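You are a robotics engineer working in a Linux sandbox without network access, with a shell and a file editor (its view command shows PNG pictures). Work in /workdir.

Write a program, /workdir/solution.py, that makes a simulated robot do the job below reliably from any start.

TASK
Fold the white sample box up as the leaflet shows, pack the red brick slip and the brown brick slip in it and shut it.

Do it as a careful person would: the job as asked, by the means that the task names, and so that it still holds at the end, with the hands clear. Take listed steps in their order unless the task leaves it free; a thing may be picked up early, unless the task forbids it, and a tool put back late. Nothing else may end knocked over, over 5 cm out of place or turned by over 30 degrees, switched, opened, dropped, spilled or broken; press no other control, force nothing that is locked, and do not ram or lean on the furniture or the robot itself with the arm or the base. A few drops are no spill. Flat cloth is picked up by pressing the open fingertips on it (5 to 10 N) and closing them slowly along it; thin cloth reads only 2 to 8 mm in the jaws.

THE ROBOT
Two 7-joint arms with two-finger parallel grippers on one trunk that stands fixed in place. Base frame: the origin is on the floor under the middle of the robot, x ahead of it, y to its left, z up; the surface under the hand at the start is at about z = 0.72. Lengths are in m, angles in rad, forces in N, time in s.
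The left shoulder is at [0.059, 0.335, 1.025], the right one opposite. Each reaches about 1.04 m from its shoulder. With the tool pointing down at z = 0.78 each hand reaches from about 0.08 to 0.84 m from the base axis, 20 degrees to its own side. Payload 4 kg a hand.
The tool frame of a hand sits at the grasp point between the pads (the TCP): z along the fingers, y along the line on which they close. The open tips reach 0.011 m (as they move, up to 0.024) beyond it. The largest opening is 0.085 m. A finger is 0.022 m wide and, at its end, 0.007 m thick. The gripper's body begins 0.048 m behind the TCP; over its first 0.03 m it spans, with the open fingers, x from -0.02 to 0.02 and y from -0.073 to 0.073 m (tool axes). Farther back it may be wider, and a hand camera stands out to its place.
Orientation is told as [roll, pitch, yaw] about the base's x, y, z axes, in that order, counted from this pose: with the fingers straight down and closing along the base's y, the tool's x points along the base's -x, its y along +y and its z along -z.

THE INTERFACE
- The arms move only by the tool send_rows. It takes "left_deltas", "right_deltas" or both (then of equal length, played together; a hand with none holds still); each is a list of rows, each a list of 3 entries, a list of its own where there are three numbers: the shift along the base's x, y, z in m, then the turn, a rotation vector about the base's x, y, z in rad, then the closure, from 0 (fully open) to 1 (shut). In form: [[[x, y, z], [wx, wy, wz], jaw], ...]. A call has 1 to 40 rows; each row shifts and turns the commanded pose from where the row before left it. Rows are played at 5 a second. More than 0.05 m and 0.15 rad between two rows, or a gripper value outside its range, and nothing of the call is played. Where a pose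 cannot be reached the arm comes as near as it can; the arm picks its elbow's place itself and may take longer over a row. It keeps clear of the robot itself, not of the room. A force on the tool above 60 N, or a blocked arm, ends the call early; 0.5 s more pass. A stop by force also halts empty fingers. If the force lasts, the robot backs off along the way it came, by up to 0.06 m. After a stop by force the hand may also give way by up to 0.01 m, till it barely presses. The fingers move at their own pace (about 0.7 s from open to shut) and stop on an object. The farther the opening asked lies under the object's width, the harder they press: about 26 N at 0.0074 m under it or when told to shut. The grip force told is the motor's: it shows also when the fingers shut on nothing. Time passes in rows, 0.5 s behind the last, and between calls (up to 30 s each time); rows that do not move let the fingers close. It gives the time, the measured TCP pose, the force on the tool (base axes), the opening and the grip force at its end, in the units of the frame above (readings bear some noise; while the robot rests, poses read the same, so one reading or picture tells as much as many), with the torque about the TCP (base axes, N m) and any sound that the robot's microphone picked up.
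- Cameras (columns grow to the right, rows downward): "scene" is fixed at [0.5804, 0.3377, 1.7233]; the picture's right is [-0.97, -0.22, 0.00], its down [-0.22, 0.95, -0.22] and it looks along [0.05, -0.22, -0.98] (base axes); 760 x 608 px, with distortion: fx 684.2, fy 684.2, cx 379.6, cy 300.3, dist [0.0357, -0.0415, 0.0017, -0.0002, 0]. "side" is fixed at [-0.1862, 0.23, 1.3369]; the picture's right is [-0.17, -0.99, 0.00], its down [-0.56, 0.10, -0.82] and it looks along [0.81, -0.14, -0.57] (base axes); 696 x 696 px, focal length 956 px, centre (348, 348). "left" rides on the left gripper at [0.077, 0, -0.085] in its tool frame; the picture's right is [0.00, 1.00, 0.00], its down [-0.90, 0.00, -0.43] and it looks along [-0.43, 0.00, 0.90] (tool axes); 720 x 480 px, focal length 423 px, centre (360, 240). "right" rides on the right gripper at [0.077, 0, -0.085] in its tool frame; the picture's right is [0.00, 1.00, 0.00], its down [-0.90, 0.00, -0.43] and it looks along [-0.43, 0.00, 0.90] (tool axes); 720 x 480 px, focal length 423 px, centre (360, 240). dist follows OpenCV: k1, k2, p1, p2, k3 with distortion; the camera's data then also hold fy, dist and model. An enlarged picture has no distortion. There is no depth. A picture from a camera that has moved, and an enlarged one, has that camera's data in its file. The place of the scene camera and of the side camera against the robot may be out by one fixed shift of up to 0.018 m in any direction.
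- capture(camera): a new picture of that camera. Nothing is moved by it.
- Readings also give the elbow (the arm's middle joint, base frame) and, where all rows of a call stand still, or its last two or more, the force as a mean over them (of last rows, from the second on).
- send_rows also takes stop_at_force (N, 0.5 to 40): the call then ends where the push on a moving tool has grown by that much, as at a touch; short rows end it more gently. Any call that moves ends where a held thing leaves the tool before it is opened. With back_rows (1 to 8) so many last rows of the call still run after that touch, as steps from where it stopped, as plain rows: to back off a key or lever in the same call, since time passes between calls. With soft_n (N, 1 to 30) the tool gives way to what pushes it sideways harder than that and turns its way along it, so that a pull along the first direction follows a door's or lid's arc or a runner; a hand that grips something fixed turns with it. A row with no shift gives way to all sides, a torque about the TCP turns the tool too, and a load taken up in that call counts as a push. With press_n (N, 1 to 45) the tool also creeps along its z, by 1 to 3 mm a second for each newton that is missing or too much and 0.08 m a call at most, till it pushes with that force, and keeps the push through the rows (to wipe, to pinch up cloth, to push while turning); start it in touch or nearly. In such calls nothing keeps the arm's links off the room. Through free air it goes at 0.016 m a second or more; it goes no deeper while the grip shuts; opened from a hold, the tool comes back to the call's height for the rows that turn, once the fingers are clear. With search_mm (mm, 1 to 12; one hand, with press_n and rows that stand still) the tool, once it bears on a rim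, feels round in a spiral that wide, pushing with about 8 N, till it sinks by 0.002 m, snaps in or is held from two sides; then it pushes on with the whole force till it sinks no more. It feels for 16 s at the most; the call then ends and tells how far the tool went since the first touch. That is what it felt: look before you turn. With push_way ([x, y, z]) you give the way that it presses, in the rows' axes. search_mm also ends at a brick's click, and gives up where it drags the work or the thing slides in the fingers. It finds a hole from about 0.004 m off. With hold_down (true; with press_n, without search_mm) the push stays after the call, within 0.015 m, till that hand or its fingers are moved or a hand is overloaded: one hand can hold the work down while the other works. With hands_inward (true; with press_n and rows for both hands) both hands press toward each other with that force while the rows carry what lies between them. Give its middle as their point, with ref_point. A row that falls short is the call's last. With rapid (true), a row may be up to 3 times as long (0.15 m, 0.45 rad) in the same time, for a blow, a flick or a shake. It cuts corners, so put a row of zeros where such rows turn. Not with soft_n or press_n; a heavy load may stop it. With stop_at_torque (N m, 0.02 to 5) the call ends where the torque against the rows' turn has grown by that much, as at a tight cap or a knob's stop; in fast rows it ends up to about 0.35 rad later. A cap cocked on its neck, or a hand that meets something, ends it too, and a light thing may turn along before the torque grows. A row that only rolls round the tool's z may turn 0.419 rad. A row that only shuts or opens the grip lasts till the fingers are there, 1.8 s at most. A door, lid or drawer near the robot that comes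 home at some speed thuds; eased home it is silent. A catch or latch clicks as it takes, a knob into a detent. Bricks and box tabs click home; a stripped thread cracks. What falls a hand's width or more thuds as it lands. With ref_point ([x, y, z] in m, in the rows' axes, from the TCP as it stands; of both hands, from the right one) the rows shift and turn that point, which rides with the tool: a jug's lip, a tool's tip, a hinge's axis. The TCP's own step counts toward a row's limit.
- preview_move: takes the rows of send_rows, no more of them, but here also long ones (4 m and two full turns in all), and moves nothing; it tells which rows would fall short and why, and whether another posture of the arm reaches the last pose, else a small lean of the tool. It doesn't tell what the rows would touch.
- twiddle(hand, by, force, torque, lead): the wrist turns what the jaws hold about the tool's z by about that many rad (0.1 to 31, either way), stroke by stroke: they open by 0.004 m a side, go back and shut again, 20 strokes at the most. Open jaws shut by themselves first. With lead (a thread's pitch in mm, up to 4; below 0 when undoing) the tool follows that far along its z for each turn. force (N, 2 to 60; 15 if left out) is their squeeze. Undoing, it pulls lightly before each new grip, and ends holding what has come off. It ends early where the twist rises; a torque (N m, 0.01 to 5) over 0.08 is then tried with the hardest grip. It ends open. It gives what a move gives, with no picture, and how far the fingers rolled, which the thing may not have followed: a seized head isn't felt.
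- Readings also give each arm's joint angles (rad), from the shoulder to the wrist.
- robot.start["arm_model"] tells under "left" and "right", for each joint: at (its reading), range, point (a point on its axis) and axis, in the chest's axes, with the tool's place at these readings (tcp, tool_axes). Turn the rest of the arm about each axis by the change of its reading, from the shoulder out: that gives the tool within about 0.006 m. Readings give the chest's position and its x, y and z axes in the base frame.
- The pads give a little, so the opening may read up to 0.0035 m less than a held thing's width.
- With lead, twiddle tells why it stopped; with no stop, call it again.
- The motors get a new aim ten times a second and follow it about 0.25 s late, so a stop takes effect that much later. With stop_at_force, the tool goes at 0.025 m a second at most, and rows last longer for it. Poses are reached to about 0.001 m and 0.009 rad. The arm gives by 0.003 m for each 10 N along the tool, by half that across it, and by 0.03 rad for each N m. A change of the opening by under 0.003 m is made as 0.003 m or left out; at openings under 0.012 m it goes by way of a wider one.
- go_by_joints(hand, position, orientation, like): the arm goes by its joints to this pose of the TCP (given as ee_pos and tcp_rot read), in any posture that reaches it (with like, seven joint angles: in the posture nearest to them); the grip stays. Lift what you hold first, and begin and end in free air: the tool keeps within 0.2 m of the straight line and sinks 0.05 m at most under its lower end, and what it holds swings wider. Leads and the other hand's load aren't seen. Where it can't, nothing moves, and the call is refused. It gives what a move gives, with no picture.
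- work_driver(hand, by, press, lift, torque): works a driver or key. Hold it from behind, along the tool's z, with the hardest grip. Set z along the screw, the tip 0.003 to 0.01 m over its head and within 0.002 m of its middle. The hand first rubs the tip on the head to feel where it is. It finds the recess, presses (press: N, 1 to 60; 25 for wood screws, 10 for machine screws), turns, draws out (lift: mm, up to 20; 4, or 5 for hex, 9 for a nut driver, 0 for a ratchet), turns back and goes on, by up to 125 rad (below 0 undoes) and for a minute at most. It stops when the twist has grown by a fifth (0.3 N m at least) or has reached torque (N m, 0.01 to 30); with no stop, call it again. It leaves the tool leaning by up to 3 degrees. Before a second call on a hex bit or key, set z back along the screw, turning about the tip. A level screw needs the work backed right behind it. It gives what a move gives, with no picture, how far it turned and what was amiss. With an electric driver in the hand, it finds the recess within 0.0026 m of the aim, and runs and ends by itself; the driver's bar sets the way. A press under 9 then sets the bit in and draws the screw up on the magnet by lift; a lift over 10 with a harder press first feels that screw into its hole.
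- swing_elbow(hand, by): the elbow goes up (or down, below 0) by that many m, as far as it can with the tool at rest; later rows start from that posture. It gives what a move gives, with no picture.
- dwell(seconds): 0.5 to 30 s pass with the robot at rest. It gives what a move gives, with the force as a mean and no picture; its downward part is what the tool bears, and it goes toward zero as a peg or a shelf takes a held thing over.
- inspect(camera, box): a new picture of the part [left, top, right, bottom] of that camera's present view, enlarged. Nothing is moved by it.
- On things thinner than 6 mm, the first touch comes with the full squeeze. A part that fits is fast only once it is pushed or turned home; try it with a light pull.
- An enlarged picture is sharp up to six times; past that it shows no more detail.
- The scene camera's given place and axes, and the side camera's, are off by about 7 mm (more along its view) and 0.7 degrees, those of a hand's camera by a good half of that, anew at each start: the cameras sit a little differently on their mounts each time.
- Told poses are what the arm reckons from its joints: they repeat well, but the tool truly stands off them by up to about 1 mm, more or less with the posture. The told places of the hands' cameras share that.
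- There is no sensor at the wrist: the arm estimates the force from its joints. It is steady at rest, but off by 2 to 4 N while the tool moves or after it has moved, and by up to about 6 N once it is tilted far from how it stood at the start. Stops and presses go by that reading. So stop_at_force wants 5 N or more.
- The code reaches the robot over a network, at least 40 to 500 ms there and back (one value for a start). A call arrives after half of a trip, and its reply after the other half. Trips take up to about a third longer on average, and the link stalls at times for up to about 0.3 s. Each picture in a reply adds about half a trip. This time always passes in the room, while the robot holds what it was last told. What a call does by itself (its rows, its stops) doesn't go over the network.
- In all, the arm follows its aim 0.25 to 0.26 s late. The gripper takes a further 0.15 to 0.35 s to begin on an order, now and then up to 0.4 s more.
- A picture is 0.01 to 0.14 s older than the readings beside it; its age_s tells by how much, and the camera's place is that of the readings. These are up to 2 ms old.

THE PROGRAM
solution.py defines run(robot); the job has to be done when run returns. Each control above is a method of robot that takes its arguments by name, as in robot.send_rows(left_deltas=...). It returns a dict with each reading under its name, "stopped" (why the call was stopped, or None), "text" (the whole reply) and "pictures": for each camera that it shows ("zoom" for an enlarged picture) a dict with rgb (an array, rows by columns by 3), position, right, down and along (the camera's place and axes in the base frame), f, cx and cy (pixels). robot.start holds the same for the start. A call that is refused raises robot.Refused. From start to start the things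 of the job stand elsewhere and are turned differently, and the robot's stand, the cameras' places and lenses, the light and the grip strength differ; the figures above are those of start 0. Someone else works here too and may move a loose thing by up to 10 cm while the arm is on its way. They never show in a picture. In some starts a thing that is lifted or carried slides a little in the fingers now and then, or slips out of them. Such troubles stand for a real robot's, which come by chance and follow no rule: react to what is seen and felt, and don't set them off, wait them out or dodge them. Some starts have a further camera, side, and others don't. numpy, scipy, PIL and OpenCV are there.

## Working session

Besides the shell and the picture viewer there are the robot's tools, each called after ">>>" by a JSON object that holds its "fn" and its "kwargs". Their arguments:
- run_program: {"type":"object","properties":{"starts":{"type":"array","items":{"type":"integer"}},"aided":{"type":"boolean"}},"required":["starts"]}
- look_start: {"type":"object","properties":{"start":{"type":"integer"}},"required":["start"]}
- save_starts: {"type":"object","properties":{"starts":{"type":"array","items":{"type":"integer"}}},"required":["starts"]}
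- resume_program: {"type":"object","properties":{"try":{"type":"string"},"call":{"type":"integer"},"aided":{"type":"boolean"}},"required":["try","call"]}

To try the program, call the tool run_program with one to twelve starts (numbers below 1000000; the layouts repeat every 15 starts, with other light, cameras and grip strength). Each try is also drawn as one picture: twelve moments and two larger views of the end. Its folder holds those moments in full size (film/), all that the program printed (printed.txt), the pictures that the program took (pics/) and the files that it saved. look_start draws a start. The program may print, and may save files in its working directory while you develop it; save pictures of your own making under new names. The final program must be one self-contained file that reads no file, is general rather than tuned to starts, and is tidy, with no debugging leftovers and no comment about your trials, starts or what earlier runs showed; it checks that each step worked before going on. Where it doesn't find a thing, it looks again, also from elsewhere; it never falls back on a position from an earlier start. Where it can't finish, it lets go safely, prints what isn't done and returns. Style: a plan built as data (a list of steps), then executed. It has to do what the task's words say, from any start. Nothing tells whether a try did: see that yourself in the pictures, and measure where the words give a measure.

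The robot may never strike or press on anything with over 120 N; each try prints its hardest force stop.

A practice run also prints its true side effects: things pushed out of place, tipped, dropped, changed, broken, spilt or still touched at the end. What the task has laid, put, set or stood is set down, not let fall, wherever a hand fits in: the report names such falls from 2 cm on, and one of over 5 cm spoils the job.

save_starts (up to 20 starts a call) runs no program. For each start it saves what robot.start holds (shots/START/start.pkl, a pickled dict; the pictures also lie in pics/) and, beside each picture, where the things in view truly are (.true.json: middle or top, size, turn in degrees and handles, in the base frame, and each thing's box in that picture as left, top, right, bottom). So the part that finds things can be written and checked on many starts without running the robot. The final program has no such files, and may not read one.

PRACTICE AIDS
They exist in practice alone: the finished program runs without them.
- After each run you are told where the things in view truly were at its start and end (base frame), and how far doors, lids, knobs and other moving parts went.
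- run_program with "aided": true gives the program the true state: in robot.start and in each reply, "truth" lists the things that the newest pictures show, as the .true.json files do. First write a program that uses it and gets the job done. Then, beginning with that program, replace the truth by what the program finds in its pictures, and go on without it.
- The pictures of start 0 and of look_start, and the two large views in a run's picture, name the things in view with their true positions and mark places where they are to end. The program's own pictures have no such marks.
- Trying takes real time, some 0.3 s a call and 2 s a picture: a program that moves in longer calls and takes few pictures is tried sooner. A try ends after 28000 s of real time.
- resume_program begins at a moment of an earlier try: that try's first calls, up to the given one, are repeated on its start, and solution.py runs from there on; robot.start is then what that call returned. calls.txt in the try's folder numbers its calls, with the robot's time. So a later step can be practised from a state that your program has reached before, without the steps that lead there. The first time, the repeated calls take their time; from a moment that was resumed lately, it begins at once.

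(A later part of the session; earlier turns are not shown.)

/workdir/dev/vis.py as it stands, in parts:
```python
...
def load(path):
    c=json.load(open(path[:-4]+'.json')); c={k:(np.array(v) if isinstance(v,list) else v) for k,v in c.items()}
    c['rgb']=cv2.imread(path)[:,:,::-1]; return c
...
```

```bash
cd /workdir; cat dev/job.py
```

```text
# ---------------------------------------------------------------- the job

HOVER = 12.0
CLEAR = 80.0
ROOM = 20.0
MOST_OFFSET = 33.0


class Failed(Exception):
    """A step did not work out."""


def other(hand):
    return HANDS[hand == "left"]


def lowest(pose):
    return -tip_corners(pose)[:, 2].min()


class Job:
    def __init__(self, robot):
        self.arms = Arms(robot)
        self.box = None

    # -- choosing postures

    def rate(self, hand, poses, edges, skip):
        """Cost of each row of poses for a hand (infinite where it can't be), and the balls that it fills."""
        balls, ease = posture(hand, poses)
        ease = ease.min(1)
        room = np.minimum(self.room_from_things(balls).min(1), room_from(edges, balls, skip).min(1) + 4)
        cost = abs(poses[:, 0, 5] - self.arms.aim[hand][5]) / 200 - np.minimum(ease, 15) / 10 - np.minimum(room, 20) / 10
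        return np.where((ease > 0) & (room > 5), cost, np.inf), balls

    def share(self, work, spots, shapes, lean=(0, 0, 0), holds=None, hands=HANDS, shapes_for_holder=()):
        """Chooses which hand works and which holds, and how each leans.

        work: rows of poses, any one of which would do the work; spots: where the other hand may press.
        """
        edges = np.vstack([shape.standing() for shape in shapes] + [np.zeros((0, 3))])
        if holds is None:
            holds = stances(leans_around((0, 12, 22, 32, 42)), np.arange(0, 360, 30))
            holds = holds[abs((holds[:, 3:5] * heading(holds[:, 5] + 90)[:, :2]).sum(1)) < 17]
            holds[:, 2] = [lowest(pose) for pose in holds]
        spots = np.reshape(spots, (len(spots), -1, 3))
        holds = np.vstack([holds[:, None] + np.pad(spot, ((0, 0), (0, 4))) for spot in spots])
        best = (np.inf,)
        for hand in hands:
            work_cost, work_balls = self.rate(hand, work, edges, 8)
            work_cost += np.linalg.norm(work[:, 0, 3:5] - lean[:2], axis=1) / 10
            hold_cost, hold_balls = self.rate(other(hand), holds, np.vstack([edges] + [s.standing()[s.standing()[:, 2] > 790] for s in shapes_for_holder]), 0)
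            hold_cost += (holds[:, 0, 3:5] ** 2).sum(1) / 700
            usable = np.argsort(hold_cost)[:min(np.isfinite(hold_cost).sum(), 600)]
            for i in np.argsort(work_cost)[:30]:
                if not len(usable) or work_cost[i] + hold_cost[usable[0]] - 4 >= best[0]:
                    break
                room = room_between(hold_balls[usable], work_balls[i]).min(1)
                apart = (work_balls[i, 0, :, 1] - hold_balls[usable, 0, :, 1]) * (1 if hand == "left" else -1)
                crossed = np.maximum(100 - apart[:, WRIST_BALL], 0) + np.maximum(-apart[:, 0], 0)
                cost = work_cost[i] + hold_cost[usable] - np.minimum(room, 36) / 9 + crossed / 40
                cost[(room < 12) | (apart[:, WRIST_BALL] < 0)] = np.inf
                if cost.min() < best[0]:
                    best = cost.min(), hand, work[i], holds[usable[cost.argmin()]], room[cost.argmin()]
        if len(best) == 1:
            raise Failed("the hands find no room")
        print("  share", best[1], r1(self.box.local(best[2][0, :3])), r1(best[2][0, 3:]), "hold", r1(self.box.local(best[3][0, :3])), r1(best[3][0, 3:]), "room", r1(best[4]))
        return best[1:4]

    def room_along(self, ways, start):
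        """The least room that the hands have on their ways, from each other and from things."""
        poses = self.arms.samples(start, ways, 25.0)
        balls, room = {}, 999.0
        for hand in HANDS:
            balls[hand], ease = posture(hand, poses[hand])
            room = min(room, self.room_from_things(balls[hand]).min() + 10, 3 * (ease.min() - min(ease[0], 0)) + 45)
        return min(room, room_between(*balls.values()).min()), len(poses["left"])

    def travel(self, goals, height=CLEAR, **options):
        """Takes one hand or both up, over and down to their goals by the shortest way that is free."""
        level = self.box.origin[2] + height
        self.arms.settle(*goals)
        now = {hand: self.arms.pose(hand) for hand in HANDS}
        random = np.random.default_rng(0)

        def raised(poses):
            lift = max(level - min(poses[hand][2] for hand in goals), 0)
            return {**now, **{h: shifted(poses[h], UP * np.clip(level + 70 - poses[h][2], 0, lift)) for h in goals}}

        first, last, end = raised(now), raised(goals), {**now, **goals}

        def via(hand, share, swerve):
            pose = first[hand] + (last[hand] - first[hand]) * share
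            pose[3:5] *= random.choice([0.0, 1.0])
            return shifted(pose, swerve)

        def detours():
            yield []
            for hand in goals:
                yield [{**first, hand: last[hand]}]
            for count in range(400):
                size, stops = min(60 + 2 * count, 260), 1 + count % 3
                swerves = {h: size * random.random() * random.uniform((-1, 0, 0), (0.3, 1, 0.7)) * (1, side, 1)
                           for h, side in zip(HANDS, (1, -1))}
                shares = {h: np.sort(np.clip(random.uniform(-0.5, 1.5, stops), 0, 1)) for h in goals}
                yield [{**now, **{h: via(h, shares[h][i], swerves[h]) for h in goals}} for i in range(stops)]

        def room_at(poses):
            return self.room_along({hand: [poses[hand]] for hand in HANDS}, poses)[0]

        best = (np.inf, -1.0, None)
        wanted = min([ROOM] + [room_at(poses) - 2 for poses in (now, first, last, end)])
        for count, stages in enumerate(detours()):
            ways = {h: [stage[h] for stage in [first] + stages + [last, end]] for h in HANDS}
            room, rows = self.room_along(ways, now)
            best = min(best, (rows + 4 * max(wanted - room, 0), room, ways), key=lambda option: option[0])
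            if best[1] >= wanted and not 2 < count < 60:
                break
        _, room, ways = best
        if room < 10: print("  travel room", r1(room), "legs", len(ways["left"]))
        if room < min(0, room_at(now) - 2):
            raise Failed("the hands find no free way")
        if not self.arms.move({hand: ways[hand] for hand in goals}, **options):
            raise Failed("the hands were stopped on their way")

    # -- folding

    def pushing(self, hand, pose, force):
        """What to aim at for the hand to stand at a pose while it pushes with a force."""
        offset = self.arms.give(hand) @ force
        return shifted(pose, offset * min(1, MOST_OFFSET / max(np.linalg.norm(offset), 1)))

    def follow(self, holder):
        """The box goes with the finger that holds it."""
        now = self.arms.pose(holder)[:3]
        self.box.origin[:2] += (now - self.held_at)[:2]
        self.held_at = now

    def edge_stances(self, out):
        """Ways to stand the shut fingers against an edge that faces out."""
        across = np.cross(UP, out)
        facing = np.degrees(np.arctan2(out[1], out[0]))
        return stances([across * a + out for a in range(-27, 28, 3)], (facing, facing + 180))

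    def take_hold(self, hand, start, hold, force, then=()):
        """Brings the working hand to its start and presses the box down with the other."""
        holder = other(hand)
        self.travel({hand: start, holder: shifted(hold, HOVER * UP)})
        self.arms.settle(*HANDS)
        press = [hold, self.pushing(holder, hold, force / 2), self.pushing(holder, hold, force)]
        self.arms.move({holder: press, hand: list(then) or [start] * 3}, step=9)
        self.held_at = hold[:3].copy()
        self.follow(holder)

    def release(self, holder):
        self.follow(holder)
        pose = self.arms.pose(holder)
        self.arms.move({holder: [pose, shifted(pose, HOVER * UP)]}, step=15)

    def raise_flap(self, name, reach, first, along, grip, spots, bends):
        """Lifts a flat flap by its edge and pushes it on through the given bends.

        A bend: where the leading corner of the fingers is (out from the hinge, up) and how it pushes (inward, up).
        """
        box, arms = self.box, self.arms
        _, flat_out, distance, _ = PANELS[name]
        out = box.way(*flat_out)
        root = vec(*flat_out) * distance + vec(*along)
        lead, ground = FINGER_WIDTH / 2, 0.0

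        def point(s, z):
            return box.at(*root, z + ground) + out * (s + lead)

        def stroke(s, z, inward=0.0, upward=0.0):
            return self.pushing(hand, placed(stance, point(s, z)), upward * UP - inward * out)

        def by_edge(radius, angle, below, squeeze):
            c, s = np.cos(np.radians(angle)), np.sin(np.radians(angle))
            bend = CREASE / radius * min(angle / 18, 1)
            return stroke(reach + radius * (c - 1) + 1.5 * s, max(1.5 + radius * s - 1.5 * c - below, 0),
                          squeeze * c + bend * s, bend * c - squeeze * s)

        keys = [(reach + 8, 2), (0, reach - 12), bends[-1][:2]]
        work = self.edge_stances(out)[:, None] + [np.r_[point(s, z), 0, 0, 0, 0] for s, z in keys]
        hand, way, (hold,) = self.share(work, [box.at(*spot, CARD) for spot in spots], [box, box.copy({name: 90})])
        holder, stance = other(hand), way[0]
        lead = -(tip_corners(stance) @ out).min()
        land = placed(stance, point(reach + 7, lowest(stance)))
        self.take_hold(hand, shifted(land, HOVER * UP), hold, grip / 4 * out - 42 * UP,
                       [shifted(land, 4 * UP), land, shifted(land, -4 * UP)])
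        ground = arms.pose(hand)[2] - box.origin[2]
        arms.move({hand: [stroke(reach + 1, 0, 2, -4), stroke(reach, 0, grip, -3)]}, step=5)
        self.follow(holder)
        root += vec(*flat_out) * ((arms.pose(hand)[:3] - point(reach, 0)) @ out)
        self.dbg("edge %s" % r1(root), hand)
        arms.move({hand: [by_edge(first, angle, 0, grip) for angle in (7, 15, 24, 34)]}, step=6)
        self.dbg("lift", hand)
        self.follow(holder)
        below, squeeze = first * np.sin(np.radians(10)), grip * 0.85 * first / reach
        way = [stroke(reach + 7, first / 2), stroke(reach + 7, 2), stroke(reach + 3, 0, 0, -2), stroke(reach, 0, squeeze, -2)]
        for angle in (14, 22, 31, 41, 53, 65, 77, 90):
            slide = max(angle - 41, 0) / 49
            way.append(by_edge(reach, angle, below + (0.3 * min(reach, 55) - below) * slide, squeeze * max(1 - angle / 75, 0)))
        way += [stroke(*bend) for bend in bends]
        if self.slow:
            for w in way[3:]:
                arms.move({hand: way[:4] if w is way[3] else [w]}, step=8)
                self.dbg("bend", hand)
        else:
            arms.move({hand: way + way[-1:]}, step=8)
        self.follow(holder)
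        self.dbg("over", hand)
        return hand, stroke

    def fold_flap(self, name, reach, along, grip, spots, end, stiffest=CREASE):
        """Bends a flap so far over that it springs back to stand up."""
        radius = 0.74 * reach

        def bend(angle, share=1.0):
            c, s = np.cos(np.radians(angle)), np.sin(np.radians(angle))
            push = share * np.interp(angle, (132, 148), (CREASE, stiffest)) / radius
            return radius * c + 1.5 * s, 1.5 + radius * s - 1.5 * c, push * s, push * c

        bends = [bend(angle) for angle in np.linspace(90, end, int((end - 90) / 9) + 1)[1:]]
        hand, stroke = self.raise_flap(name, reach, reach, along, grip, spots, bends)
        back = [stroke(*bend(angle, 0)) for angle in np.linspace(end - 15, 70, 7)]
        self.arms.move({hand: back + [stroke(reach * 0.6, reach + 12)]}, step=8)
        self.release(other(hand))
        self.box.angles[name] = 0.547 * (end - 12)
        self.dbg("done", hand)

    def sweep(self, name, stance, angles):
        """Places for the fingers that hold an ear at these angles."""
        _, flat_out, distance, outline = PANELS[name]
        axes = tool_axes(stance)
        outside = [(i * 11, j * half, -up) for i in (-1, 1) for j in (-1, 1) for half, up in ((7, 0), (14, 6), (19, 25))]
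        outside = vec(*outside) @ axes.T
        poses = []
        for angle in angles:
            shape = self.box.copy({name: angle})
            rotation, _ = shape.frame(name)
            root = shape.on(name, (np.sign(outline[0][0]) * 100, flat_out[1] * distance))
            ahead, normal = rotation[:, 1] * flat_out[1], -rotation[:, 2]
            wanted = (self.box.origin[2] + 11 + lowest(stance), root @ ahead + 24 + 12 * axes[:, 2] @ ahead,
                      root @ normal + CARD / 2 - (outside @ normal).min())
            poses.append(placed(stance, np.linalg.solve([UP, ahead, normal], wanted)))
        return np.array(poses)

    def fold_ear(self, name, end):
        box = self.box
        x, y = np.sign(PANELS[name][3][0][0]), PANELS[name][1][1]
        upright = self.sweep(name, np.zeros(7), (-55, 60, 110, end))
        leans = [box.way(x * a, y * b) for a in (-8, 0, 8) for b in (-8, 0, 8, 16, 24)]
        work = stances(leans, (box.yaw, box.yaw + 180))[:, None] + upright
        spots = [box.at(-x * a, -y * b, CARD) for a, b in ((-15, -10), (0, 0), (25, 20))]
        hand, way, (hold,) = self.share(work, spots, [box, box.copy({name: 90})], box.way(0, 16 * y))
        start = self.sweep(name, way[0], [box.angles[name] - 22])[0]
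        self.take_hold(hand, shifted(start, 36 * UP), hold, -38 * UP, [shifted(start, 18 * UP), start, start])
        way = list(self.sweep(name, way[0], np.linspace(box.angles[name] - 10, end, 15)))
        if self.slow:
            self.dbg("start", hand)
            for i in range(0, 15, 2):
                self.arms.move({hand: way[max(i - 1, 0):i + 1]}, step=12)
                self.dbg("sweep", hand)
        self.arms.move({hand: way[-1:] * 2 if self.slow else way + way[-1:]}, step=9)
        self.dbg("over", hand)
        back = list(self.sweep(name, way[0], np.linspace(end - 20, 60, 6)))
        self.arms.move({hand: back + [shifted(back[-1], 40 * UP)]}, step=12)
        self.release(other(hand))
        box.angles[name] = 0.547 * (end - 12)
        self.dbg("done", hand)

    def front_chain(self, front, top, inner, radius):
        """A point on the back of the inner wall, and the force there that keeps the creases so bent."""
        ways = [self.box.way(0, -np.cos(a), np.sin(a)) for a in np.radians(np.cumsum([front, top, inner]))]
        axis = self.box.way(-1, 0)
        from_inner = radius * ways[2] + CARD / 2 * np.cross(ways[2], axis)
        from_front = 39.3 * ways[0] + 6.7 * ways[1] + from_inner
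        moments = [1.2 * CREASE * min(front / 18, 1), 1.13 * CREASE * min(inner / 18, 1), 0]
        force = np.linalg.solve([np.cross(axis, from_front), np.cross(axis, from_inner), axis], moments)
        return self.box.at(0, -74, CARD / 2) + from_front, force * min(1, 20 / np.linalg.norm(force))

    def raise_front(self):
        box, arms = self.box, self.arms
        out = box.way(0, -1)
        # front wall, wall top, inner wall, how far the fingers end short of the edge, their lean
        lift = [(0, 4, 4, 0, 0), (0, 8, 8, 0, 0), (0, 13, 13, 0, 0), (0, 17, 18, 0, 0)]
< truncated lines 290-300 >
...lean) @ UP
            leads = [min(tip_corners(stance), key=lambda corner: corner @ (out + UP / 4)) for stance in stances]
            stances[:, :3] = point - leads + np.outer(leads @ box.way(1, 0), box.way(1, 0))
            return stances, force

        stances = self.edge_stances(out)
        work = np.stack([poses(stances, *bends[i])[0] for i in (0, 6, -1)], 1)
        spots = [box.at(x, y, CARD) for x in (-15, 0, 15) for y in (40, 58)]
        hand, way, (hold,) = self.share(work, spots, [box, box.copy({"front wall": 90, "inner wall": 90})])
        holder, stance = other(hand), way[0]
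        lead = -(tip_corners(stance) @ out).min()
        land = placed(stance, box.at(0, -156.5 - lead - 7, lowest(stance)))
        self.take_hold(hand, shifted(land, HOVER * UP), hold, 5 * out - 42 * UP, [shifted(land, 4 * UP), land, shifted(land, -4 * UP)])
        land[2] = arms.pose(hand)[2]
        edge = shifted(land, -7 * out)
        arms.move({hand: [self.pushing(hand, shifted(edge, out), -2 * out - 4 * UP), self.pushing(hand, edge, -19 * out - 3 * UP)]}, step=5)
        self.follow(holder)
        error = out * ((arms.pose(hand) - edge)[:3] @ out) + UP * (land[2] - lowest(stance) - box.origin[2])
        self.dbg("edge %s" % r1(error), hand)

        def stroke(bend):
            (pose,), force = poses(stance[None], *bend)
            return self.pushing(hand, shifted(pose, error), force)

        arms.move({hand: [stroke(bend) for bend in lift]}, step=6)
        self.dbg("lift", hand)
        arms.move({hand: [shifted(land, 20 * UP), shifted(land, 2 * UP), shifted(land, -2 * UP - 3 * out)]}, step=8)
        way = [stroke(bend) for bend in bends]
        arms.move({hand: way}, step=7)
        self.dbg("creased", hand)

        def apex(angle, squeeze, upward=0.0):
            c, s = np.cos(np.radians(angle)), np.sin(np.radians(angle))
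            bend = CREASE / 40 * min(angle / 18, 1)
            pose = shifted(edge, box.way(0, 82.5 - 47.5 * c, 47.5 * s) + error * vec(1, 1, 0))
            return self.pushing(hand, pose, box.way(0, squeeze * c + bend * s, bend * c - squeeze * s + upward))

        behind = shifted(apex(0, 0), 12 * out)
        arms.move({hand: [shifted(behind, 28 * UP), shifted(behind, 3 * UP), apex(0, -6, -3), apex(0, 20, -3)]}, step=8)
        self.dbg("apex", hand)
        arms.move({hand: [apex(angle, 20) for angle in (7, 15, 24, 34, 42)]}, step=6)
        self.dbg("prised", hand)
        arms.move({hand: [shifted(behind, 35 * UP), shifted(behind, 60 * UP)]}, step=12)
        self.release(holder)
        box.angles.update({"front wall": 16, "wall top": 6, "inner wall": 77})
        self.dbg("done", hand)

    def roll_front(self):
        box, arms = self.box, self.arms
        # the outer finger's end (y, z), the lean to the front, the gap, the push (inward, up)
        scoop = [(-142, 50, 18, 58, 0, 0), (-128, 8, 18, 58, 0, 0), (-115, 8, 18, 58, 3, 3), (-108, 20, 20, 58, 4, 5),
                 (-98, 29, 25, 58, 6, 4), (-87, 34, 32, 58, 7, 2), (-75, 36, 38, 58, 9, 0)]
        roll = [(-75, 36, 38, 33, 7, -3), (-75, 29, 30, 30, 3, -12), (-75.5, 26, 20, 28, 0, -20), (-75.5, 26, 9, 24, 0, -28),
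                (-75.5, 24, 2, 18, 0, -28), (-75.5, 20, 0, 13, 0, -28), (-70.6, 17, 0, 0, 0, -28)]

        def poses(stances, y, z, lean, gap, *_):
            middle = box.way(0, y + gap / 2 * np.cos(np.radians(lean)), z + gap / 2 * np.sin(np.radians(lean)))
            return stances + np.r_[box.origin + middle, box.way(0, -lean)[:2], 0, gap]

        options = np.vstack([stances([box.way(side * x, 0) for x in range(-6, 25, 6)], (box.yaw, box.yaw + 180))
                             + np.r_[box.way(side * 30, 0), 0, 0, 0, 0] for side in (-1, 1)])
        work = np.stack([poses(options, *stage) for stage in (roll[-1], roll[3], scoop[1], scoop[-1])], 1)
        spots = [[box.at(x * 60, -69, 43), box.at(x * 60, -69, 65)] + [box.at(x * 130, -30, 130)] * 2 for x in (-1, 1)]
        holds = stances([box.way(x, y) for x in range(-35, 36, 7) for y in (0, 6)], box.yaw + np.arange(0, 360, 30))
        holds[:, 2] = [lowest(pose) for pose in holds]
        hand, way, (press, *_) = self.share(work, spots, [], holds=holds)
        spots = [box.at(x, y, CARD) for x in (-15, 0, 15) for y in (25, 45)]
        _, _, (hold,) = self.share(way[None], spots, [box.copy({"front wall": 0, "wall top": 0, "inner wall": 0})], hands=[hand])
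        holder, stance = other(hand), way[0] - poses(np.zeros(7), *roll[-1])

        def stroke(stage):
            return self.pushing(hand, poses(stance, *stage), box.way(0, *stage[4:]))

        self.take_hold(hand, stroke(scoop[0]), hold, -38 * UP)
        arms.move({hand: [stroke(stage) for stage in scoop[1:]]}, step=8)
        self.follow(holder)
        self.dbg("scooped", hand)
        arms.move({hand: [stroke(stage) for stage in roll[:3] for _ in range(2)]}, step=3)
        self.dbg("rolled w=%.1f" % arms.width(hand), hand)
        self.release(holder)
        arms.move({hand: [stroke(stage) for stage in roll[3:] for _ in range(2)] + [stroke(roll[-1])] * 4}, step=3)
        self.dbg("squeezed w=%.1f" % arms.width(hand), hand)
        drift = box.way(0, box.local(arms.pose(hand)[:3])[1] + 69.5)
        box.origin, press = box.origin + drift, shifted(press, drift)
        self.travel({holder: shifted(press, 8 * UP)}, 70)
        arms.clicks = 0
        grip = poses(stance, *roll[-1])
        for force in (28, 36, 44):
            grip[2] = max(arms.pose(hand)[2] - 3, box.origin[2] + 6)
            push = self.pushing(holder, press, box.way(0, force / 4, -force))
            arms.move({holder: [press if force < 30 else push, push, push], hand: [arms.aim[hand]] + [self.pushing(hand, grip, -30 * UP)] * 2}, step=5)
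            self.dbg("pressed w=%.1f" % arms.width(hand), holder)
            if arms.clicks >= 2:
                break
        grip = arms.pose(hand)
        opened = gapped(grip, 26 if arms.clicks else 70)
        arms.move({holder: [shifted(press, 15 * UP)] + [shifted(press, 45 * UP)] * 4,
                   hand: [grip] + [opened] * 3 + [shifted(opened, 45 * UP)]}, step=15)
        if not arms.clicks:
            raise Failed("the tabs did not click home")
        box.angles.update({name: 90 for name in PANELS if "lid" not in name and name not in ("floor", "back wall")})
        self.dbg("done", hand)

    # -- packing

    def choose(self, work, shapes=()):
        """Chooses the hand, and the row of poses, for work that takes one hand."""
        edges = np.vstack([shape.standing() for shape in shapes] + [np.zeros((0, 3))])
        costs = [self.rate(hand, work, edges, 8)[0] + np.linalg.norm(work[..., 3:5], axis=-1).mean(1) / 6
                 + abs(np.diff(work[..., 5])).sum(1) / 200 for hand in HANDS]
        if not np.isfinite(costs).any():
            raise Failed("no hand can get there")
        hand, row = np.unravel_index(np.argmin(costs), np.shape(costs))
        return HANDS[hand], work[row]

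    def aside(self, hand):
        """A pose in which an idle hand is out of the way."""
        side = 1 if hand == "left" else -1
        return vec(420, side * 400, self.box.origin[2] + 170, 0, 0, np.clip(self.arms.aim[hand][5], -120, 120), 0)

    def pack(self, centre, yaw, x):
        box, arms = self.box, self.arms
        work = [(np.r_[centre[:2], box.origin[2] + 5 + abs(tilt) / 5, heading(pick)[:2] * tilt, pick, 76],
                 np.r_[box.at(x, 5, CARD + 5 + abs(tilt) / 5), heading(put)[:2] * tilt, put, 0])
                for tilt in (0, -8, 8, -16, 16, -24, 24) for pick in stances([(0, 0)], (yaw, yaw + 180))[:, 5]
                for put in stances([(0, 0)], (box.yaw + 90, box.yaw - 90))[:, 5]]
        hand, (pick, put) = self.choose(np.array(work))
        print("  pack", hand, r1(pick), r1(put))
        self.travel({hand: shifted(pick, 30 * UP), other(hand): self.aside(other(hand))})
        arms.move({hand: [pick, pick, gapped(pick, 0)]}, step=12)
        self.dbg("gripped w=%.1f" % arms.width(hand), hand)
        self.travel({hand: shifted(put, 50 * UP)}, insist=0)
        self.dbg("above w=%.1f" % arms.width(hand), hand)
        arms.move({hand: [shifted(put, 8 * UP)]}, step=15)
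        arms.move({hand: [shifted(put, -8 * UP)]}, step=3, stop_at_force=6)
        self.dbg("down", hand)
        arms.settle(hand)
        free = gapped(arms.aim[hand], 56)
        arms.move({hand: [free] * 3 + [shifted(free, 50 * UP)]}, step=15)
        if x < 0:
            wedge = np.r_[box.at(-x, 5, 10), 0, 0, put[5], 14]
            arms.move({hand: [shifted(wedge, 45 * UP), shifted(wedge, 35 * UP), wedge]
                       + [gapped(wedge, gap) for gap in (30, 40, 48, 54, 59, 59, 50)] + [shifted(gapped(wedge, 50), 45 * UP)]}, step=15)
        self.dbg("done", hand)

    def draw(self, goal):
        """Slides the box to another place by its front wall."""
        box, arms = self.box, self.arms
        work = [[np.r_[shape.at(0, -70.6, 26), 0, 0, yaw + shape.yaw - box.yaw, 28] for shape in (box, goal)]
                for yaw in stances([(0, 0)], (box.yaw, box.yaw + 180))[:, 5]]
        hand, (grip, end) = self.choose(np.array(work))
        self.travel({hand: shifted(grip, 30 * UP), other(hand): self.aside(other(hand))})
        arms.move({hand: [grip, gapped(grip, 0)]}, step=12)
        self.dbg("gripped w=%.1f" % arms.width(hand), hand)
        arms.move({hand: [gapped(end, 0)] * 3 + [end, shifted(end, 35 * UP)]}, step=12)
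        box.origin, box.yaw = goal.origin, goal.yaw
        self.dbg("drawn", hand)

    def crease_back(self):
        """Pinches the lid's flap and lifts the lid by it, straight, so that the crease behind the floor gives."""
        box, arms = self.box, self.arms

        def lifted(grip, angle):
            return swung(shifted(grip, box.way(0, angle / 60)), box.at(0, 74, CARD / 2), turn(box.way(1, 0), angle))

        grips = np.vstack([stances([box.way(lean, -3) for lean in range(-24, 25, 8)], (box.yaw, box.yaw + 180))
                           + np.r_[box.at(x, 250.7, 7), 0, 0, 0, 0] for x in (-20, 0, 20)])
        grips[:, 2] += [lowest(grip) for grip in grips]
        work = np.array([[lifted(grip, angle) for angle in (0, 24, 48)] for grip in grips])
        hand, (grip, *_), (hold,) = self.share(work, [box.at(x, y, 23) for x in (-32, 30) for y in (-10, 15)], [box])
        self.take_hold(hand, shifted(gapped(grip, 52), 34 * UP), hold, -22 * UP, [shifted(gapped(grip, 52), 17 * UP)] + [gapped(grip, 52)] * 2)
        arms.move({hand: [grip] * 3})
        self.dbg("pinched w=%.1f" % arms.width(hand), hand)
        arms.move({hand: [lifted(grip, angle) for angle in (12, 24, 36, 48, 48, 36, 24, 15)]}, step=16)
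        free = gapped(lifted(grip, 15), 50)
        arms.move({hand: [free] * 3 + [shifted(free, -45 * tool_axes(free)[:, 2])]}, step=15)
        self.release(other(hand))
        box.angles["back wall"] = 15
        self.dbg("done", hand)

    def shut_lid(self):
        box, arms = self.box, self.arms
        out = box.way(0, 1)
        # back wall, lid, how far from the lid's end the fingers end, the push along the lid
        lift = [(15, 0, 30, 0), (15, 0, 30, 6), (23, 0, 30, 5), (32, 0, 30, 4), (42, 0, 30, 3), (54, 0, 30, 2), (66, 0, 30, 1), (78, 0, 30, 0), (90, 0, 30, 0)]
        lower = [(90, 15, 32, 0), (90, 30, 42, 0), (90, 45, 60, 0), (90, 56, 85, 0), (90, 64, 102, 0), (90, 70, 110, 0)]
        tuck = [(90, 73, 95, 0), (90, 78, 75, 0), (90, 83, 66, 0)]
        home = [(90, 87, 50, 0), (90, 91, 40, 0)]

        def poses(stances, back, lid, short, squeeze):
            shape = box.copy({"back wall": back, "lid": lid})
            rotation, _ = shape.frame("lid")
            poses = stances.copy()
            if lid:
                point = shape.on("lid", (0, 251.2 - short), -CARD / 2)
                leads = np.array([max(tip_corners(s), key=lambda c: c @ (rotation[:, 2] - out / 9)) for s in stances])
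            else:
                point = shape.on("lid", (0, 252.7), -CARD / 2) - short * UP
                leads = np.array([min(tip_corners(s), key=lambda c: c @ (out + UP / 4)) for s in stances])
            poses[:, :3] += point - leads + np.outer(leads @ box.way(1, 0), box.way(1, 0))
            return poses, rotation[:, 2] * 180 / (138 - short) * min(back / 18, 1) - squeeze * rotation[:, 1]

        options = np.vstack([self.edge_stances(out) + np.r_[box.way(x, 0), 0, 0, 0, 0] for x in (-20, 0, 20)])
        work = np.stack([poses(options, *stage)[0] for stage in (lift[0], lift[-1], lower[2], tuck[-1])], 1)
        holds = stances([box.way(x, -y) for x in range(-24, 25, 8) for y in self.LEANS], (box.yaw + 90, box.yaw - 90))
        for pose in holds:
            corners = (tip_corners(pose) @ turn(UP, box.yaw))
            rear = corners[np.argmax(corners @ (0, 1, -0.3))]
            slope = np.tan(np.radians(-pose[3:5] @ out[:2]))
            pose[:3] = box.way(0, self.GUIDE - rear[1], 43.6 + (self.GUIDE + 75.5) * slope - rear[2])
        shapes = [box.copy({"back wall": 90, "lid": angle}) for angle in (20, 32, 42)]
        hand, way, (hold,) = self.share(work, [box.at(x, 0) for x in (-45, 45)], [], holds=holds, shapes_for_holder=shapes)
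        holder, stance = other(hand), way[0].copy()
        stance[:3] = box.way(box.local(stance[:3])[0], 0)

        def stroke(stage):
            (pose,), force = poses(stance[None], *stage)
            return self.pushing(hand, pose, force)

        land = shifted(way[0], 14 * out)
        self.take_hold(hand, land, shifted(hold, -4 * out), 2 * out - 26 * UP)
        self.dbg("held", holder)
        arms.move({hand: [stroke(stage) for stage in lift + lower[:3]]}, step=12)
        self.dbg("raised", hand)
        ready = shifted(hold, -30 * out + 14 * UP)
        arms.move({hand: [arms.aim[hand]] + [stroke(stage) for stage in lower[3:]],
                   holder: [arms.pose(holder), shifted(hold, 10 * UP - 8 * out), ready, ready]}, step=10)
        self.dbg("ready", hand)
        way = [self.pushing(holder, shifted(hold, box.way(0, y, z)), box.way(0, push, -down))
               for y, z, push, down in ((-17, 13, 0, 0), (-8, 7, 3, 1), (0, 2, 5, 2), (0, 0, 5, 14))]
        for w in way:
            arms.move({holder: [w]}, step=6)
            self.dbg("tuck", holder)
        arms.move({hand: [stroke(stage) for stage in tuck]}, step=8)
        self.dbg("tucked", hand)
        now = arms.pose(holder)
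        arms.move({holder: [now, shifted(now, 8 * UP - 10 * out), shifted(now, 60 * UP - 70 * out)]}, step=15)
        self.dbg("released", hand)
        shut = poses(stance[None], *home[-1])[0][0]
        arms.move({hand: [stroke(stage) for stage in home] + [self.pushing(hand, shut, -3 * out - 12 * UP)] * 2}, step=6)
        self.dbg("press", hand)
        arms.move({hand: [shifted(arms.pose(hand), 8 * UP)]}, step=3)
        arms.move({hand: [shifted(arms.pose(hand), 60 * UP)]}, step=15)
        self.dbg("done", hand)
```

```bash
cd /workdir; sed -n 286,302p dev/job.py; echo ------; for f in dbg truth e2 e7 e8 off fake sw vis m top; do echo "### $f"; cat dev/$f.py; done; cat dev/b.sh
```

```text
        box, arms = self.box, self.arms
        out = box.way(0, -1)
        # front wall, wall top, inner wall, how far the fingers end short of the edge, their lean
        lift = [(0, 4, 4, 0, 0), (0, 8, 8, 0, 0), (0, 13, 13, 0, 0), (0, 17, 18, 0, 0)]
        bends = [(0, 5, 6, 7, 0), (0, 11, 12, 7, 2), (0, 17, 19, 7, 6), (2, 17, 29, 7, 10),
                 (4, 17, 39, 7, 12), (6, 17, 51, 7, 13), (7, 17, 65, 8, 13), (7, 17, 80, 9, 12), (7, 17, 95, 9, 9),
                 (5, 17, 110, 9, 6), (3, 16, 125, 9, 3), (2, 15, 140, 9, 3), (1, 15, 152, 9, 3),
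                 (2, 15, 120, 9, 0), (2, 12, 90, 9, 0)]

        def poses(stances, front, top, inner, short, lean):
            stances = stances - np.r_[0, 0, 0, lean * out[:2], 0, 0]
            on_face = front + top + inner > 90 + lean
            point, force = self.front_chain(front, top, inner, 36.5 - short * on_face)
            if not on_face:
                point = point - short * turn(box.way(-1, 0), lean) @ UP
            leads = [min(tip_corners(stance), key=lambda corner: corner @ (out + UP / 4)) for stance in stances]
            stances[:, :3] = point - leads + np.outer(leads @ box.way(1, 0), box.way(1, 0))
------
### dbg

import pickle, atexit
class Spy:
    """dev only: logs every reply, keeps the truth"""
    def __init__(s, robot):
        s.r = robot; s.start = robot.start; s.T = {}; s.log = []; s.Refused = robot.Refused; s.n = 0; s.note(robot.start)
    def note(s, r):
        for t in r.get('truth') or []: s.T[t['name'].replace('white sample box ', '')] = t
    def __getattr__(s, name):
        def call(**kw):
            r = getattr(s.r, name)(**kw); s.note(r); s.n += 1
            if name == 'send_rows': open('joints.txt', 'a').write(' '.join('%.4f' % v for h in HANDS for k in ('_ee_pos', '_tcp_rot', '_joint angles', '_elbow') for v in r[h + k]) + '\n')
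            ex = [l for l in r['text'].split('\n') if l and not l.startswith(('left_', 'right_', 'time_s', 'chest', 'stops so far', 'left joints', 'right joints'))]
            if ex and name not in ('capture', 'inspect'): print('  [%d %s]' % (s.n, name), ' | '.join(ex)[:300])
            if r.get('stopped'): print('  STOPPED', r['stopped'])
            return r
        return call
    def ang(s, only=None):
        return ' '.join('%s=%.0f' % (''.join(w[0] for w in k.split()) if k != 'lid' else 'lid', t['now']) for k, t in sorted(s.T.items()) if 'now' in t and abs(t['now']) > 0.7 and (only is None or any(o in k for o in only)))
def r1(a): return np.round(np.asarray(a, float), 1).tolist()
def zoom(robot, p, n=58, cam='side'):
    if not hasattr(zoom, cam): setattr(zoom, cam, robot.start['pictures'][cam] if cam in robot.start['pictures'] else robot.capture(camera=cam)['pictures'][cam])
    c = getattr(zoom, cam)
    d = np.asarray(p) / 1000 - c['position']; u = c['cx'] + c['f'] * (d @ c['right']) / (d @ c['along']); v = c['cy'] + c['f'] * (d @ c['down']) / (d @ c['along'])
    h, w = c['rgb'].shape[:2]; u = np.clip(u, n, w - n); v = np.clip(v, n, h - n)
    return robot.inspect(camera=cam, box=[int(u - n), int(v - n), int(u + n), int(v + n)])
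### truth

ARM = {'left': {'at': [-0.23876, 0.31154, -0.525, 1.51006, 0.15603, 1.36205, 2.84419], 'point': [[0.06, 0.33, -0.1284], [0.0587, 0.3352, 0.0], [0.1199, 0.3567, 0.2003], [0.1809, 0.3658, 0.4015], [0.3742, 0.2999, 0.3593], [0.4732, 0.2693, 0.3374], [0.4731, 0.2688, 0.1699]], 'axis': [[0.0, 0.0, -1.0], [-0.2364, 0.9716, 0.0], [0.2978, 0.0725, 0.9519], [0.2589, 0.9536, -0.1536], [0.9352, -0.2873, -0.207], [0.2933, 0.956, -0.0016], [-0.0002, -0.0017, -1.0]], 'tcp': [0.4731, 0.2686, 0.0279]}, 'right': {'at': [0.05061, 0.60371, -0.59132, 1.39225, 0.34156, 1.24651, 2.47139], 'point': [[0.06, -0.33, -0.1284], [0.0603, -0.3354, 0.0], [0.1799, -0.3357, 0.1732], [0.296, -0.3245, 0.3484], [0.448, -0.197, 0.2842], [0.5268, -0.1347, 0.2506], [0.5269, -0.1347, 0.0831]], 'axis': [[0.0, 0.0, 1.0], [-0.0506, 0.9987, 0.0], [-0.567, -0.0287, -0.8233], [-0.5003, 0.806, 0.3164], [-0.7447, -0.5869, 0.3176], [-0.6193, 0.7851, -0.0012], [-0.0015, 0.0003, 1.0]], 'tcp': [0.5271, -0.1347, -0.0589]}}
def r0(a): return '[' + ','.join('%.0f' % v for v in a).replace('-0,', '0,') + ']'
def box_truth(robot):
    b = robot.T['white sample box']; return vec(1000 * b['centre'][0], 1000 * b['centre'][1], 720), b['yaw']
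class Dev(Job):
    at = None; pic = 58; slow = False; quiet = False; only = None
    def __init__(s, robot):
        s.robot = robot = Spy(robot)
        if 'arm_model' not in robot.start: robot.start = {**robot.start, 'arm_model': ARM}
        Job.__init__(s, robot)
        for cam in ('scene', 'side'):
            if 'white sample box' not in robot.T or 'leaflet' not in robot.T: robot.capture(camera=cam)
        s.box = Box(*box_truth(robot)); s.retruth()
        l = robot.T.get('leaflet') or dict(centre=(0.879, -0.05, 0.853), yaw=-144); c = 1000 * vec(*l['centre']); n = heading(l['yaw'] + 90)
        if n @ (s.box.origin - c) < 0: n = -n
        s.leaf = (vec(c[0], c[1], 720) + n * 96.5, n)
    def retruth(s):
        s.box.origin, s.box.yaw = box_truth(s.robot)
        for k, t in s.robot.T.items():
            if k in PANELS: s.box.angles[k] = t['now']
    def room_from_things(s, balls):
        foot, n = s.leaf; d = balls - foot; a = np.radians(25)
        upv = UP * np.cos(a) - n * np.sin(a); nn = n * np.cos(a) + UP * np.sin(a)
        q = np.stack([np.maximum(abs(d @ np.cross(UP, n)) - 210, 0), np.maximum(d @ upv - 295, 0), np.maximum(d @ nn, 0)], -1)
        return (np.linalg.norm(q, axis=-1) - RADII).min(-1)
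    def dbg(s, tag, hand, look=True):
        if s.quiet: return
        A = s.arms; B = turn(UP, s.box.yaw)
        if look and s.pic: zoom(s.robot, A.pose(hand)[:3] * vec(1, 1, 0) + 745 * UP if s.at is None else s.box.at(*s.at), s.pic)
        print('#%d t=%.0f' % (s.robot.n, A.reply['time_s']), tag, hand[0], r0(s.box.local(A.pose(hand)[:3])), 'F' + r0(A.force(hand) @ B), 'H%.0f' % A.force(other(hand))[2],
              'e%.0f,%.0f,%.0f' % (*s.box.local(box_truth(s.robot)[0])[:2], box_truth(s.robot)[1] - s.box.yaw), s.changed())
    seen = {}
    def changed(s):
        now = dict(w.split('=') for w in s.robot.ang().split()); out = ' '.join(k + '=' + now.get(k, '0') for k in sorted({**s.seen, **now}) if now.get(k) != s.seen.get(k)); s.seen = now
        return out
### e2
def run(robot):
    J = Dev(robot); J.pic = 80
    for name, k, end in (('left side', -1, 163), ('right side', 1, 163)):
        J.fold_flap(name, 39.5, (0, 0), 21, [(-k * x, 0) for x in (0, 25)], end, 950)
    J.retruth()
    for name, end in (('right back ear', 166), ('right front ear', 160), ('left front ear', 160), ('left back ear', 166)):
        J.fold_ear(name, end); J.retruth()
    J.raise_front()
### e7
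def run(robot):
    J = Dev(robot); J.pic = 90
    J.box.angles.update({k: 77 if 'side' in k else 84 for k in PANELS if 'side' in k or 'ear' in k})
    J.roll_front()
    for cam in ('scene', 'side'): J.robot.capture(camera=cam)
    J.retruth()
    for name, x in (('red brick slip', -30), ('brown brick slip', 30)):
        t = J.robot.T[name]; J.pack(1000 * vec(*t['centre']), t['yaw'], x); J.retruth()
    J.draw(Box(J.box.at(20, -140), J.box.yaw))
### e8
def run(robot):
    J = Dev(robot); J.pic = 60; J.GUIDE = -63; J.LEANS = (0, 10, 20, 28)
    J.box.angles.update({k: 90 for k in PANELS if k not in ('floor', 'back wall', 'lid')})
    J.slow = True; J.at = (0, 0, 40); J.pic = 110
    J.shut_lid()
    J.robot.dwell(seconds=20); J.dbg('end', 'left')
### off
import sys,time; sys.path.insert(0,'dev'); sys.path.insert(0,'.'); from fake import Fake
import solution as S
S.Dev.dbg=lambda *a,**k:None; S.Dev.retruth=lambda s:None; S.Dev.pushing=lambda s,h,p,f:p; S.Spy.__getattr__=lambda s,n:getattr(s.r,n)
if len(sys.argv)>2:
    bt=S.box_truth; S.box_truth=lambda r:(S.Box(*bt(r)).at(*eval(sys.argv[2])),bt(r)[1])
for n in (eval(sys.argv[1]) if len(sys.argv)>1 else range(15)):
    t=time.time(); print(n); f=Fake(n)
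    try: S.run(f)
    except S.Failed as e: print('FAILED',e)
    print('  cpu %.1f robot %.0f'%(time.time()-t,f.r['time_s']))
### fake
# offline stand-in for the robot: kinematics only, for trying the planner
import pickle, json, glob, numpy as np
from scipy.spatial.transform import Rotation
class Fake:
    class Refused(Exception): pass
    def __init__(s,n):
        s.start=pickle.load(open('/workdir/shots/%d/start.pkl'%n,'rb')); T=[]
        for f in glob.glob('/workdir/shots/%d/pics/*.true.json'%n): t=json.load(open(f)); T+=t if isinstance(t,list) else t['things']
        s.start['truth']=T; s.r={k:v for k,v in s.start.items() if k!='pictures'}; s.r['stopped']=None; s.r['text']='click, click'
    def capture(s,**k): return s.start
    def send_rows(s,**k):
        s.r=dict(s.r)
        for h in('left','right'):
            for d,w,j in k.get(h+'_deltas',[]):
                assert np.linalg.norm(d)<=0.05 and np.linalg.norm(w)<=0.15,(d,w)
                s.r[h+'_ee_pos']=(np.array(s.r[h+'_ee_pos'])+d).tolist()
                s.r[h+'_tcp_rot']=(Rotation.from_rotvec(w)*Rotation.from_euler('xyz',s.r[h+'_tcp_rot'])).as_euler('xyz').tolist()
        s.r['time_s']+=0.8+0.2*max(len(k.get(h+'_deltas',[])) for h in('left','right'))
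        return s.r
### sw
import sys,glob,pickle,json; sys.path.insert(0,'.'); import numpy as np; from solution import *
np.set_printoptions(precision=0,suppress=True,linewidth=170)
def info(hand,pos,rot,j,el):
    axes=Rotation.from_euler('xyz',rot).as_matrix()@np.diag([-1.,1,-1]); p=pose_of(1000*np.array(pos)+axes[:,2]*finger_length(0),axes,0,0)
    w=1000*np.array(pos)-WRIST*axes[:,2]; line=unit(w-SHOULDERS[hand]); rise=unit(UP-line*line[2]); e=1000*np.array(el)-SHOULDERS[hand]
    sw=np.degrees(np.arctan2(e@np.cross(rise,line),e@rise))*(1 if hand=='left' else -1)
    return p,sw,np.degrees(j),np.linalg.norm(w-SHOULDERS[hand])
if __name__=='__main__':
  for n in range(15):
    s=pickle.load(open('shots/%d/start.pkl'%n,'rb'))
    T={t['name']:t for f in glob.glob('shots/%d/pics/*.true.json'%n) for t in json.load(open(f))['things']}
    c=s['pictures']['scene']
    print(n,'cam',c['position']*1000,c['rgb'].shape[:2],'f%.0f'%c['f'],'side' in s['pictures'],T['white sample box']['size'],T['white sample box']['foot_top_z'][0],*[ '%s %s sw%.0f j7 %.0f'%(h[0],i[0][[0,1,2,5]],i[1],i[2][6]) for h in HANDS for i in [info(h,*[s[h+k] for k in('_ee_pos','_tcp_rot','_joint angles','_elbow')])]])
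  D=np.vstack([np.loadtxt(f,ndmin=2) for f in sorted(glob.glob('runs/*/joints.txt'))])
  for k,h in enumerate(HANDS):
    seen=set()
    for r in D[:,16*k:16*k+16]:
        p,sw,j,span=info(h,r[:3],r[3:6],r[6:13],r[13:]); key=tuple(np.round(p[[0,1,3,4,5]]/[120,120,15,15,40]))
        if key in seen: continue
        seen.add(key); print(h[0],p[:6],'sw %.0f span %.0f'%(sw,span),j)
### vis
import numpy as np, cv2, json, glob
def load(path):
    c=json.load(open(path[:-4]+'.json')); c={k:(np.array(v) if isinstance(v,list) else v) for k,v in c.items()}
    c['rgb']=cv2.imread(path)[:,:,::-1]; return c
def project(c,P):
    d=np.asarray(P,float)-c['position']; z=d@c['along']; x=d@c['right']/z; y=d@c['down']/z
    if c.get('dist') is not None:
        k1,k2,p1,p2,k3=c['dist']; r=x*x+y*y; g=1+r*(k1+r*(k2+r*k3))
        x,y=x*g+2*p1*x*y+p2*(r+2*x*x),y*g+p1*(r+2*y*y)+2*p2*x*y
    return np.stack([c['cx']+c['f']*x,c['cy']+c.get('fy',c['f'])*y],-1)
def rect(c,o,a,xr,yr,z,s):
    # image: columns = box y, rows = box x
    X,Y=np.meshgrid(np.arange(xr[0],xr[1],1/s),np.arange(yr[0],yr[1],1/s),indexing='ij')
    P=np.stack([o[0]+(np.cos(a)*X-np.sin(a)*Y)/1000,o[1]+(np.sin(a)*X+np.cos(a)*Y)/1000,0*X+z],-1)
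    uv=project(c,P).astype(np.float32)-0.5
    return cv2.remap(np.ascontiguousarray(c['rgb']),uv[...,0],uv[...,1],cv2.INTER_CUBIC)
### m
import sys,cv2,numpy as np,glob
# montage: m.py run pattern cols width [indices]
d=sorted(glob.glob('runs/*'))[-1] if sys.argv[1]=='-' else glob.glob('runs/'+sys.argv[1]+'*')[0]
f=sorted(glob.glob(d+'/'+('' if '/' in sys.argv[2] else 'pics/')+sys.argv[2]+'.png')); cols=int(sys.argv[3]); w=int(sys.argv[4])
if len(sys.argv)>5: f=[f[i] for i in eval(sys.argv[5])] if ':' not in sys.argv[5] else eval('f['+sys.argv[5]+']')
ims=[]
for x in f:
    i=cv2.imread(x); i=cv2.resize(i,(w,int(w*i.shape[0]/i.shape[1])),interpolation=cv2.INTER_AREA); cv2.putText(i,x.split('/')[-1][:-4],(3,14),0,0.5,(0,255,0),1); ims.append(i)
h=max(i.shape[0] for i in ims); ims=[np.pad(i,((0,h-i.shape[0]),(0,0),(0,0))) for i in ims]
while len(ims)%cols: ims.append(ims[0]*0)
cv2.imwrite('v/a.png',np.vstack([np.hstack(ims[i:i+cols]) for i in range(0,len(ims),cols)])); print(d,len(f))
### top
import sys; sys.path.insert(0,'dev'); from vis import *
ims=[]
for n in range(15):
    c=load(glob.glob('shots/%d/pics/*scene.png'%n)[0]); s=0.4
    X,Y=np.meshgrid(np.arange(1100,100,-1/s),np.arange(600,-400,-1/s),indexing='ij')
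    uv=project(c,np.stack([X,Y,0*X+720],-1)/1000).astype(np.float32)-.5
    im=cv2.remap(np.ascontiguousarray(c['rgb']),uv[...,0],uv[...,1],cv2.INTER_LINEAR)[:,:,::-1].copy()
    for y,col in((335,(255,0,0)),(-335,(0,0,255))): cv2.circle(im,(int((600-y)*s),int((1100-59)*s)),int(700*s),col,1)
    cv2.putText(im,str(n),(5,20),0,0.7,(0,255,0),2); ims.append(im)
cv2.imwrite('v/a.png',np.vstack([np.hstack(ims[i:i+5]) for i in(0,5,10)]))
#!/bin/sh
cd /workdir; cat dev/core.py dev/model.py dev/plan.py dev/job.py dev/dbg.py dev/truth.py dev/$1.py > solution.py; python3 -c "import ast;ast.parse(open('solution.py').read())"; date
```

View /workdir/start0/pics/000_scene.png

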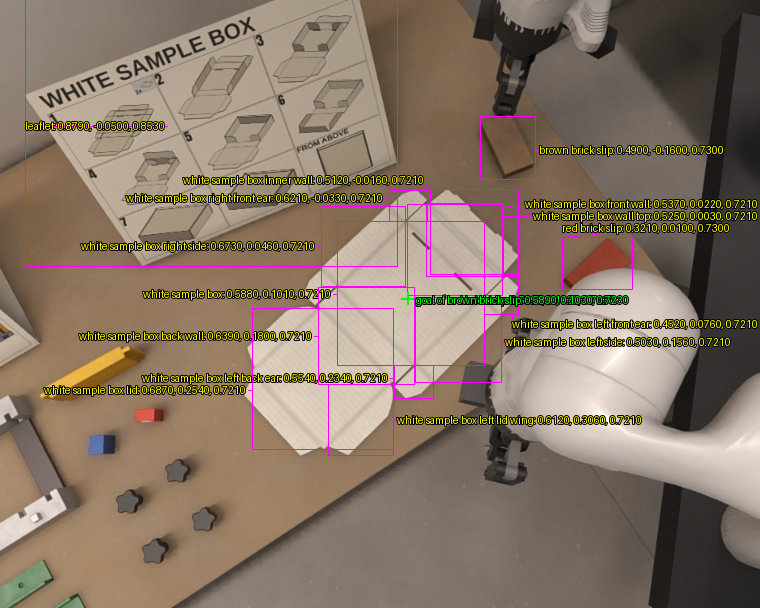

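```bash
cd /workdir; python3 dev/top.py; python3 - <<'E'
import json,glob
for n in range(15):
    T={t['name']:t for f in glob.glob('shots/%d/pics/*.true.json'%n) for t in json.load(open(f))['things']}
    if n==0:
        for k,t in T.items(): print(k,{a:b for a,b in t.items() if a not in('name','box')})
E
```

```text
white sample box {'centre': [0.588, 0.101, 0.721], 'size': [0.163, 0.148, 0.003], 'yaw': -33.0, 'tilt': 0, 'foot_top_z': [0.72, 0.723]}
red brick slip {'centre': [0.321, 0.01, 0.73], 'size': [0.092, 0.05, 0.02], 'yaw': -124.0, 'tilt': 0, 'foot_top_z': [0.72, 0.74]}
white sample box inside {'top': [0.589, 0.103, 0.723], 'size': [0.136, 0.111], 'yaw': -33.0}
brown brick slip {'centre': [0.49, -0.16, 0.73], 'size': [0.092, 0.05, 0.02], 'yaw': 125.0, 'tilt': 0, 'foot_top_z': [0.72, 0.74]}
white sample box inner wall {'centre': [0.512, -0.016, 0.721], 'handles': [[0.506, -0.025, 0.721]], 'moves': 'turns', 'axis': [-0.84, 0.54, 0.0], 'pivot': [0.523, 0.001, 0.721], 'now': 0.0, 'shut_open': [90.0, 0.0]}
white sample box wall top {'centre': [0.525, 0.003, 0.721], 'moves': 'turns', 'axis': [-0.84, 0.54, 0.0], 'pivot': [0.527, 0.006, 0.721], 'now': 0.0, 'shut_open': [90.0, 0.0]}
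white sample box right front ear {'centre': [0.621, -0.033, 0.721], 'handles': [[0.608, -0.046, 0.721]], 'moves': 'turns', 'axis': [-0.84, 0.54, 0.0], 'pivot': [0.635, -0.014, 0.721], 'now': 0.0, 'shut_open': [90.0, 0.0]}
white sample box front wall {'centre': [0.537, 0.022, 0.721], 'moves': 'turns', 'axis': [-0.84, 0.54, 0.0], 'pivot': [0.548, 0.039, 0.721], 'now': -0.0, 'shut_open': [90.0, 0.0]}
white sample box left front ear {'centre': [0.452, 0.076, 0.721], 'handles': [[0.449, 0.057, 0.721]], 'moves': 'turns', 'axis': [-0.84, 0.54, 0.0], 'pivot': [0.464, 0.097, 0.721], 'now': 0.0, 'shut_open': [90.0, 0.0]}
white sample box right side {'centre': [0.673, 0.046, 0.721], 'moves': 'turns', 'axis': [-0.54, -0.84, 0.0], 'pivot': [0.656, 0.057, 0.721], 'now': 0.0, 'shut_open': [90.0, 0.0]}
white sample box left back ear {'centre': [0.554, 0.234, 0.721], 'handles': [[0.57, 0.243, 0.721]], 'moves': 'turns', 'axis': [0.84, -0.54, 0.0], 'pivot': [0.541, 0.216, 0.721], 'now': 0.0, 'shut_open': [90.0, 0.0]}
white sample box left side {'centre': [0.503, 0.156, 0.721], 'moves': 'turns', 'axis': [0.54, 0.84, 0.0], 'pivot': [0.52, 0.145, 0.721], 'now': 0.0, 'shut_open': [90.0, 0.0]}
white sample box left lid wing {'centre': [0.612, 0.306, 0.721], 'handles': [[0.609, 0.318, 0.721]], 'moves': 'turns', 'axis': [0.54, 0.84, 0.0], 'pivot': [0.623, 0.296, 0.721], 'now': 0.0, 'shut_open': [90.0, 0.0]}
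white sample box back wall {'centre': [0.639, 0.18, 0.721], 'moves': 'turns', 'axis': [0.84, -0.54, 0.0], 'pivot': [0.628, 0.163, 0.721], 'now': -0.0, 'shut_open': [90.0, 0.0]}
leaflet {'centre': [0.879, -0.05, 0.853], 'size': [0.42, 0.193, 0.265], 'yaw': -144.0, 'tilt': 0, 'foot_top_z': [0.72, 0.985]}
white sample box lid {'centre': [0.687, 0.254, 0.721], 'moves': 'turns', 'axis': [0.84, -0.54, 0.0], 'pivot': [0.65, 0.196, 0.721], 'now': 0.0, 'shut_open': [90.0, 0.0]}
```

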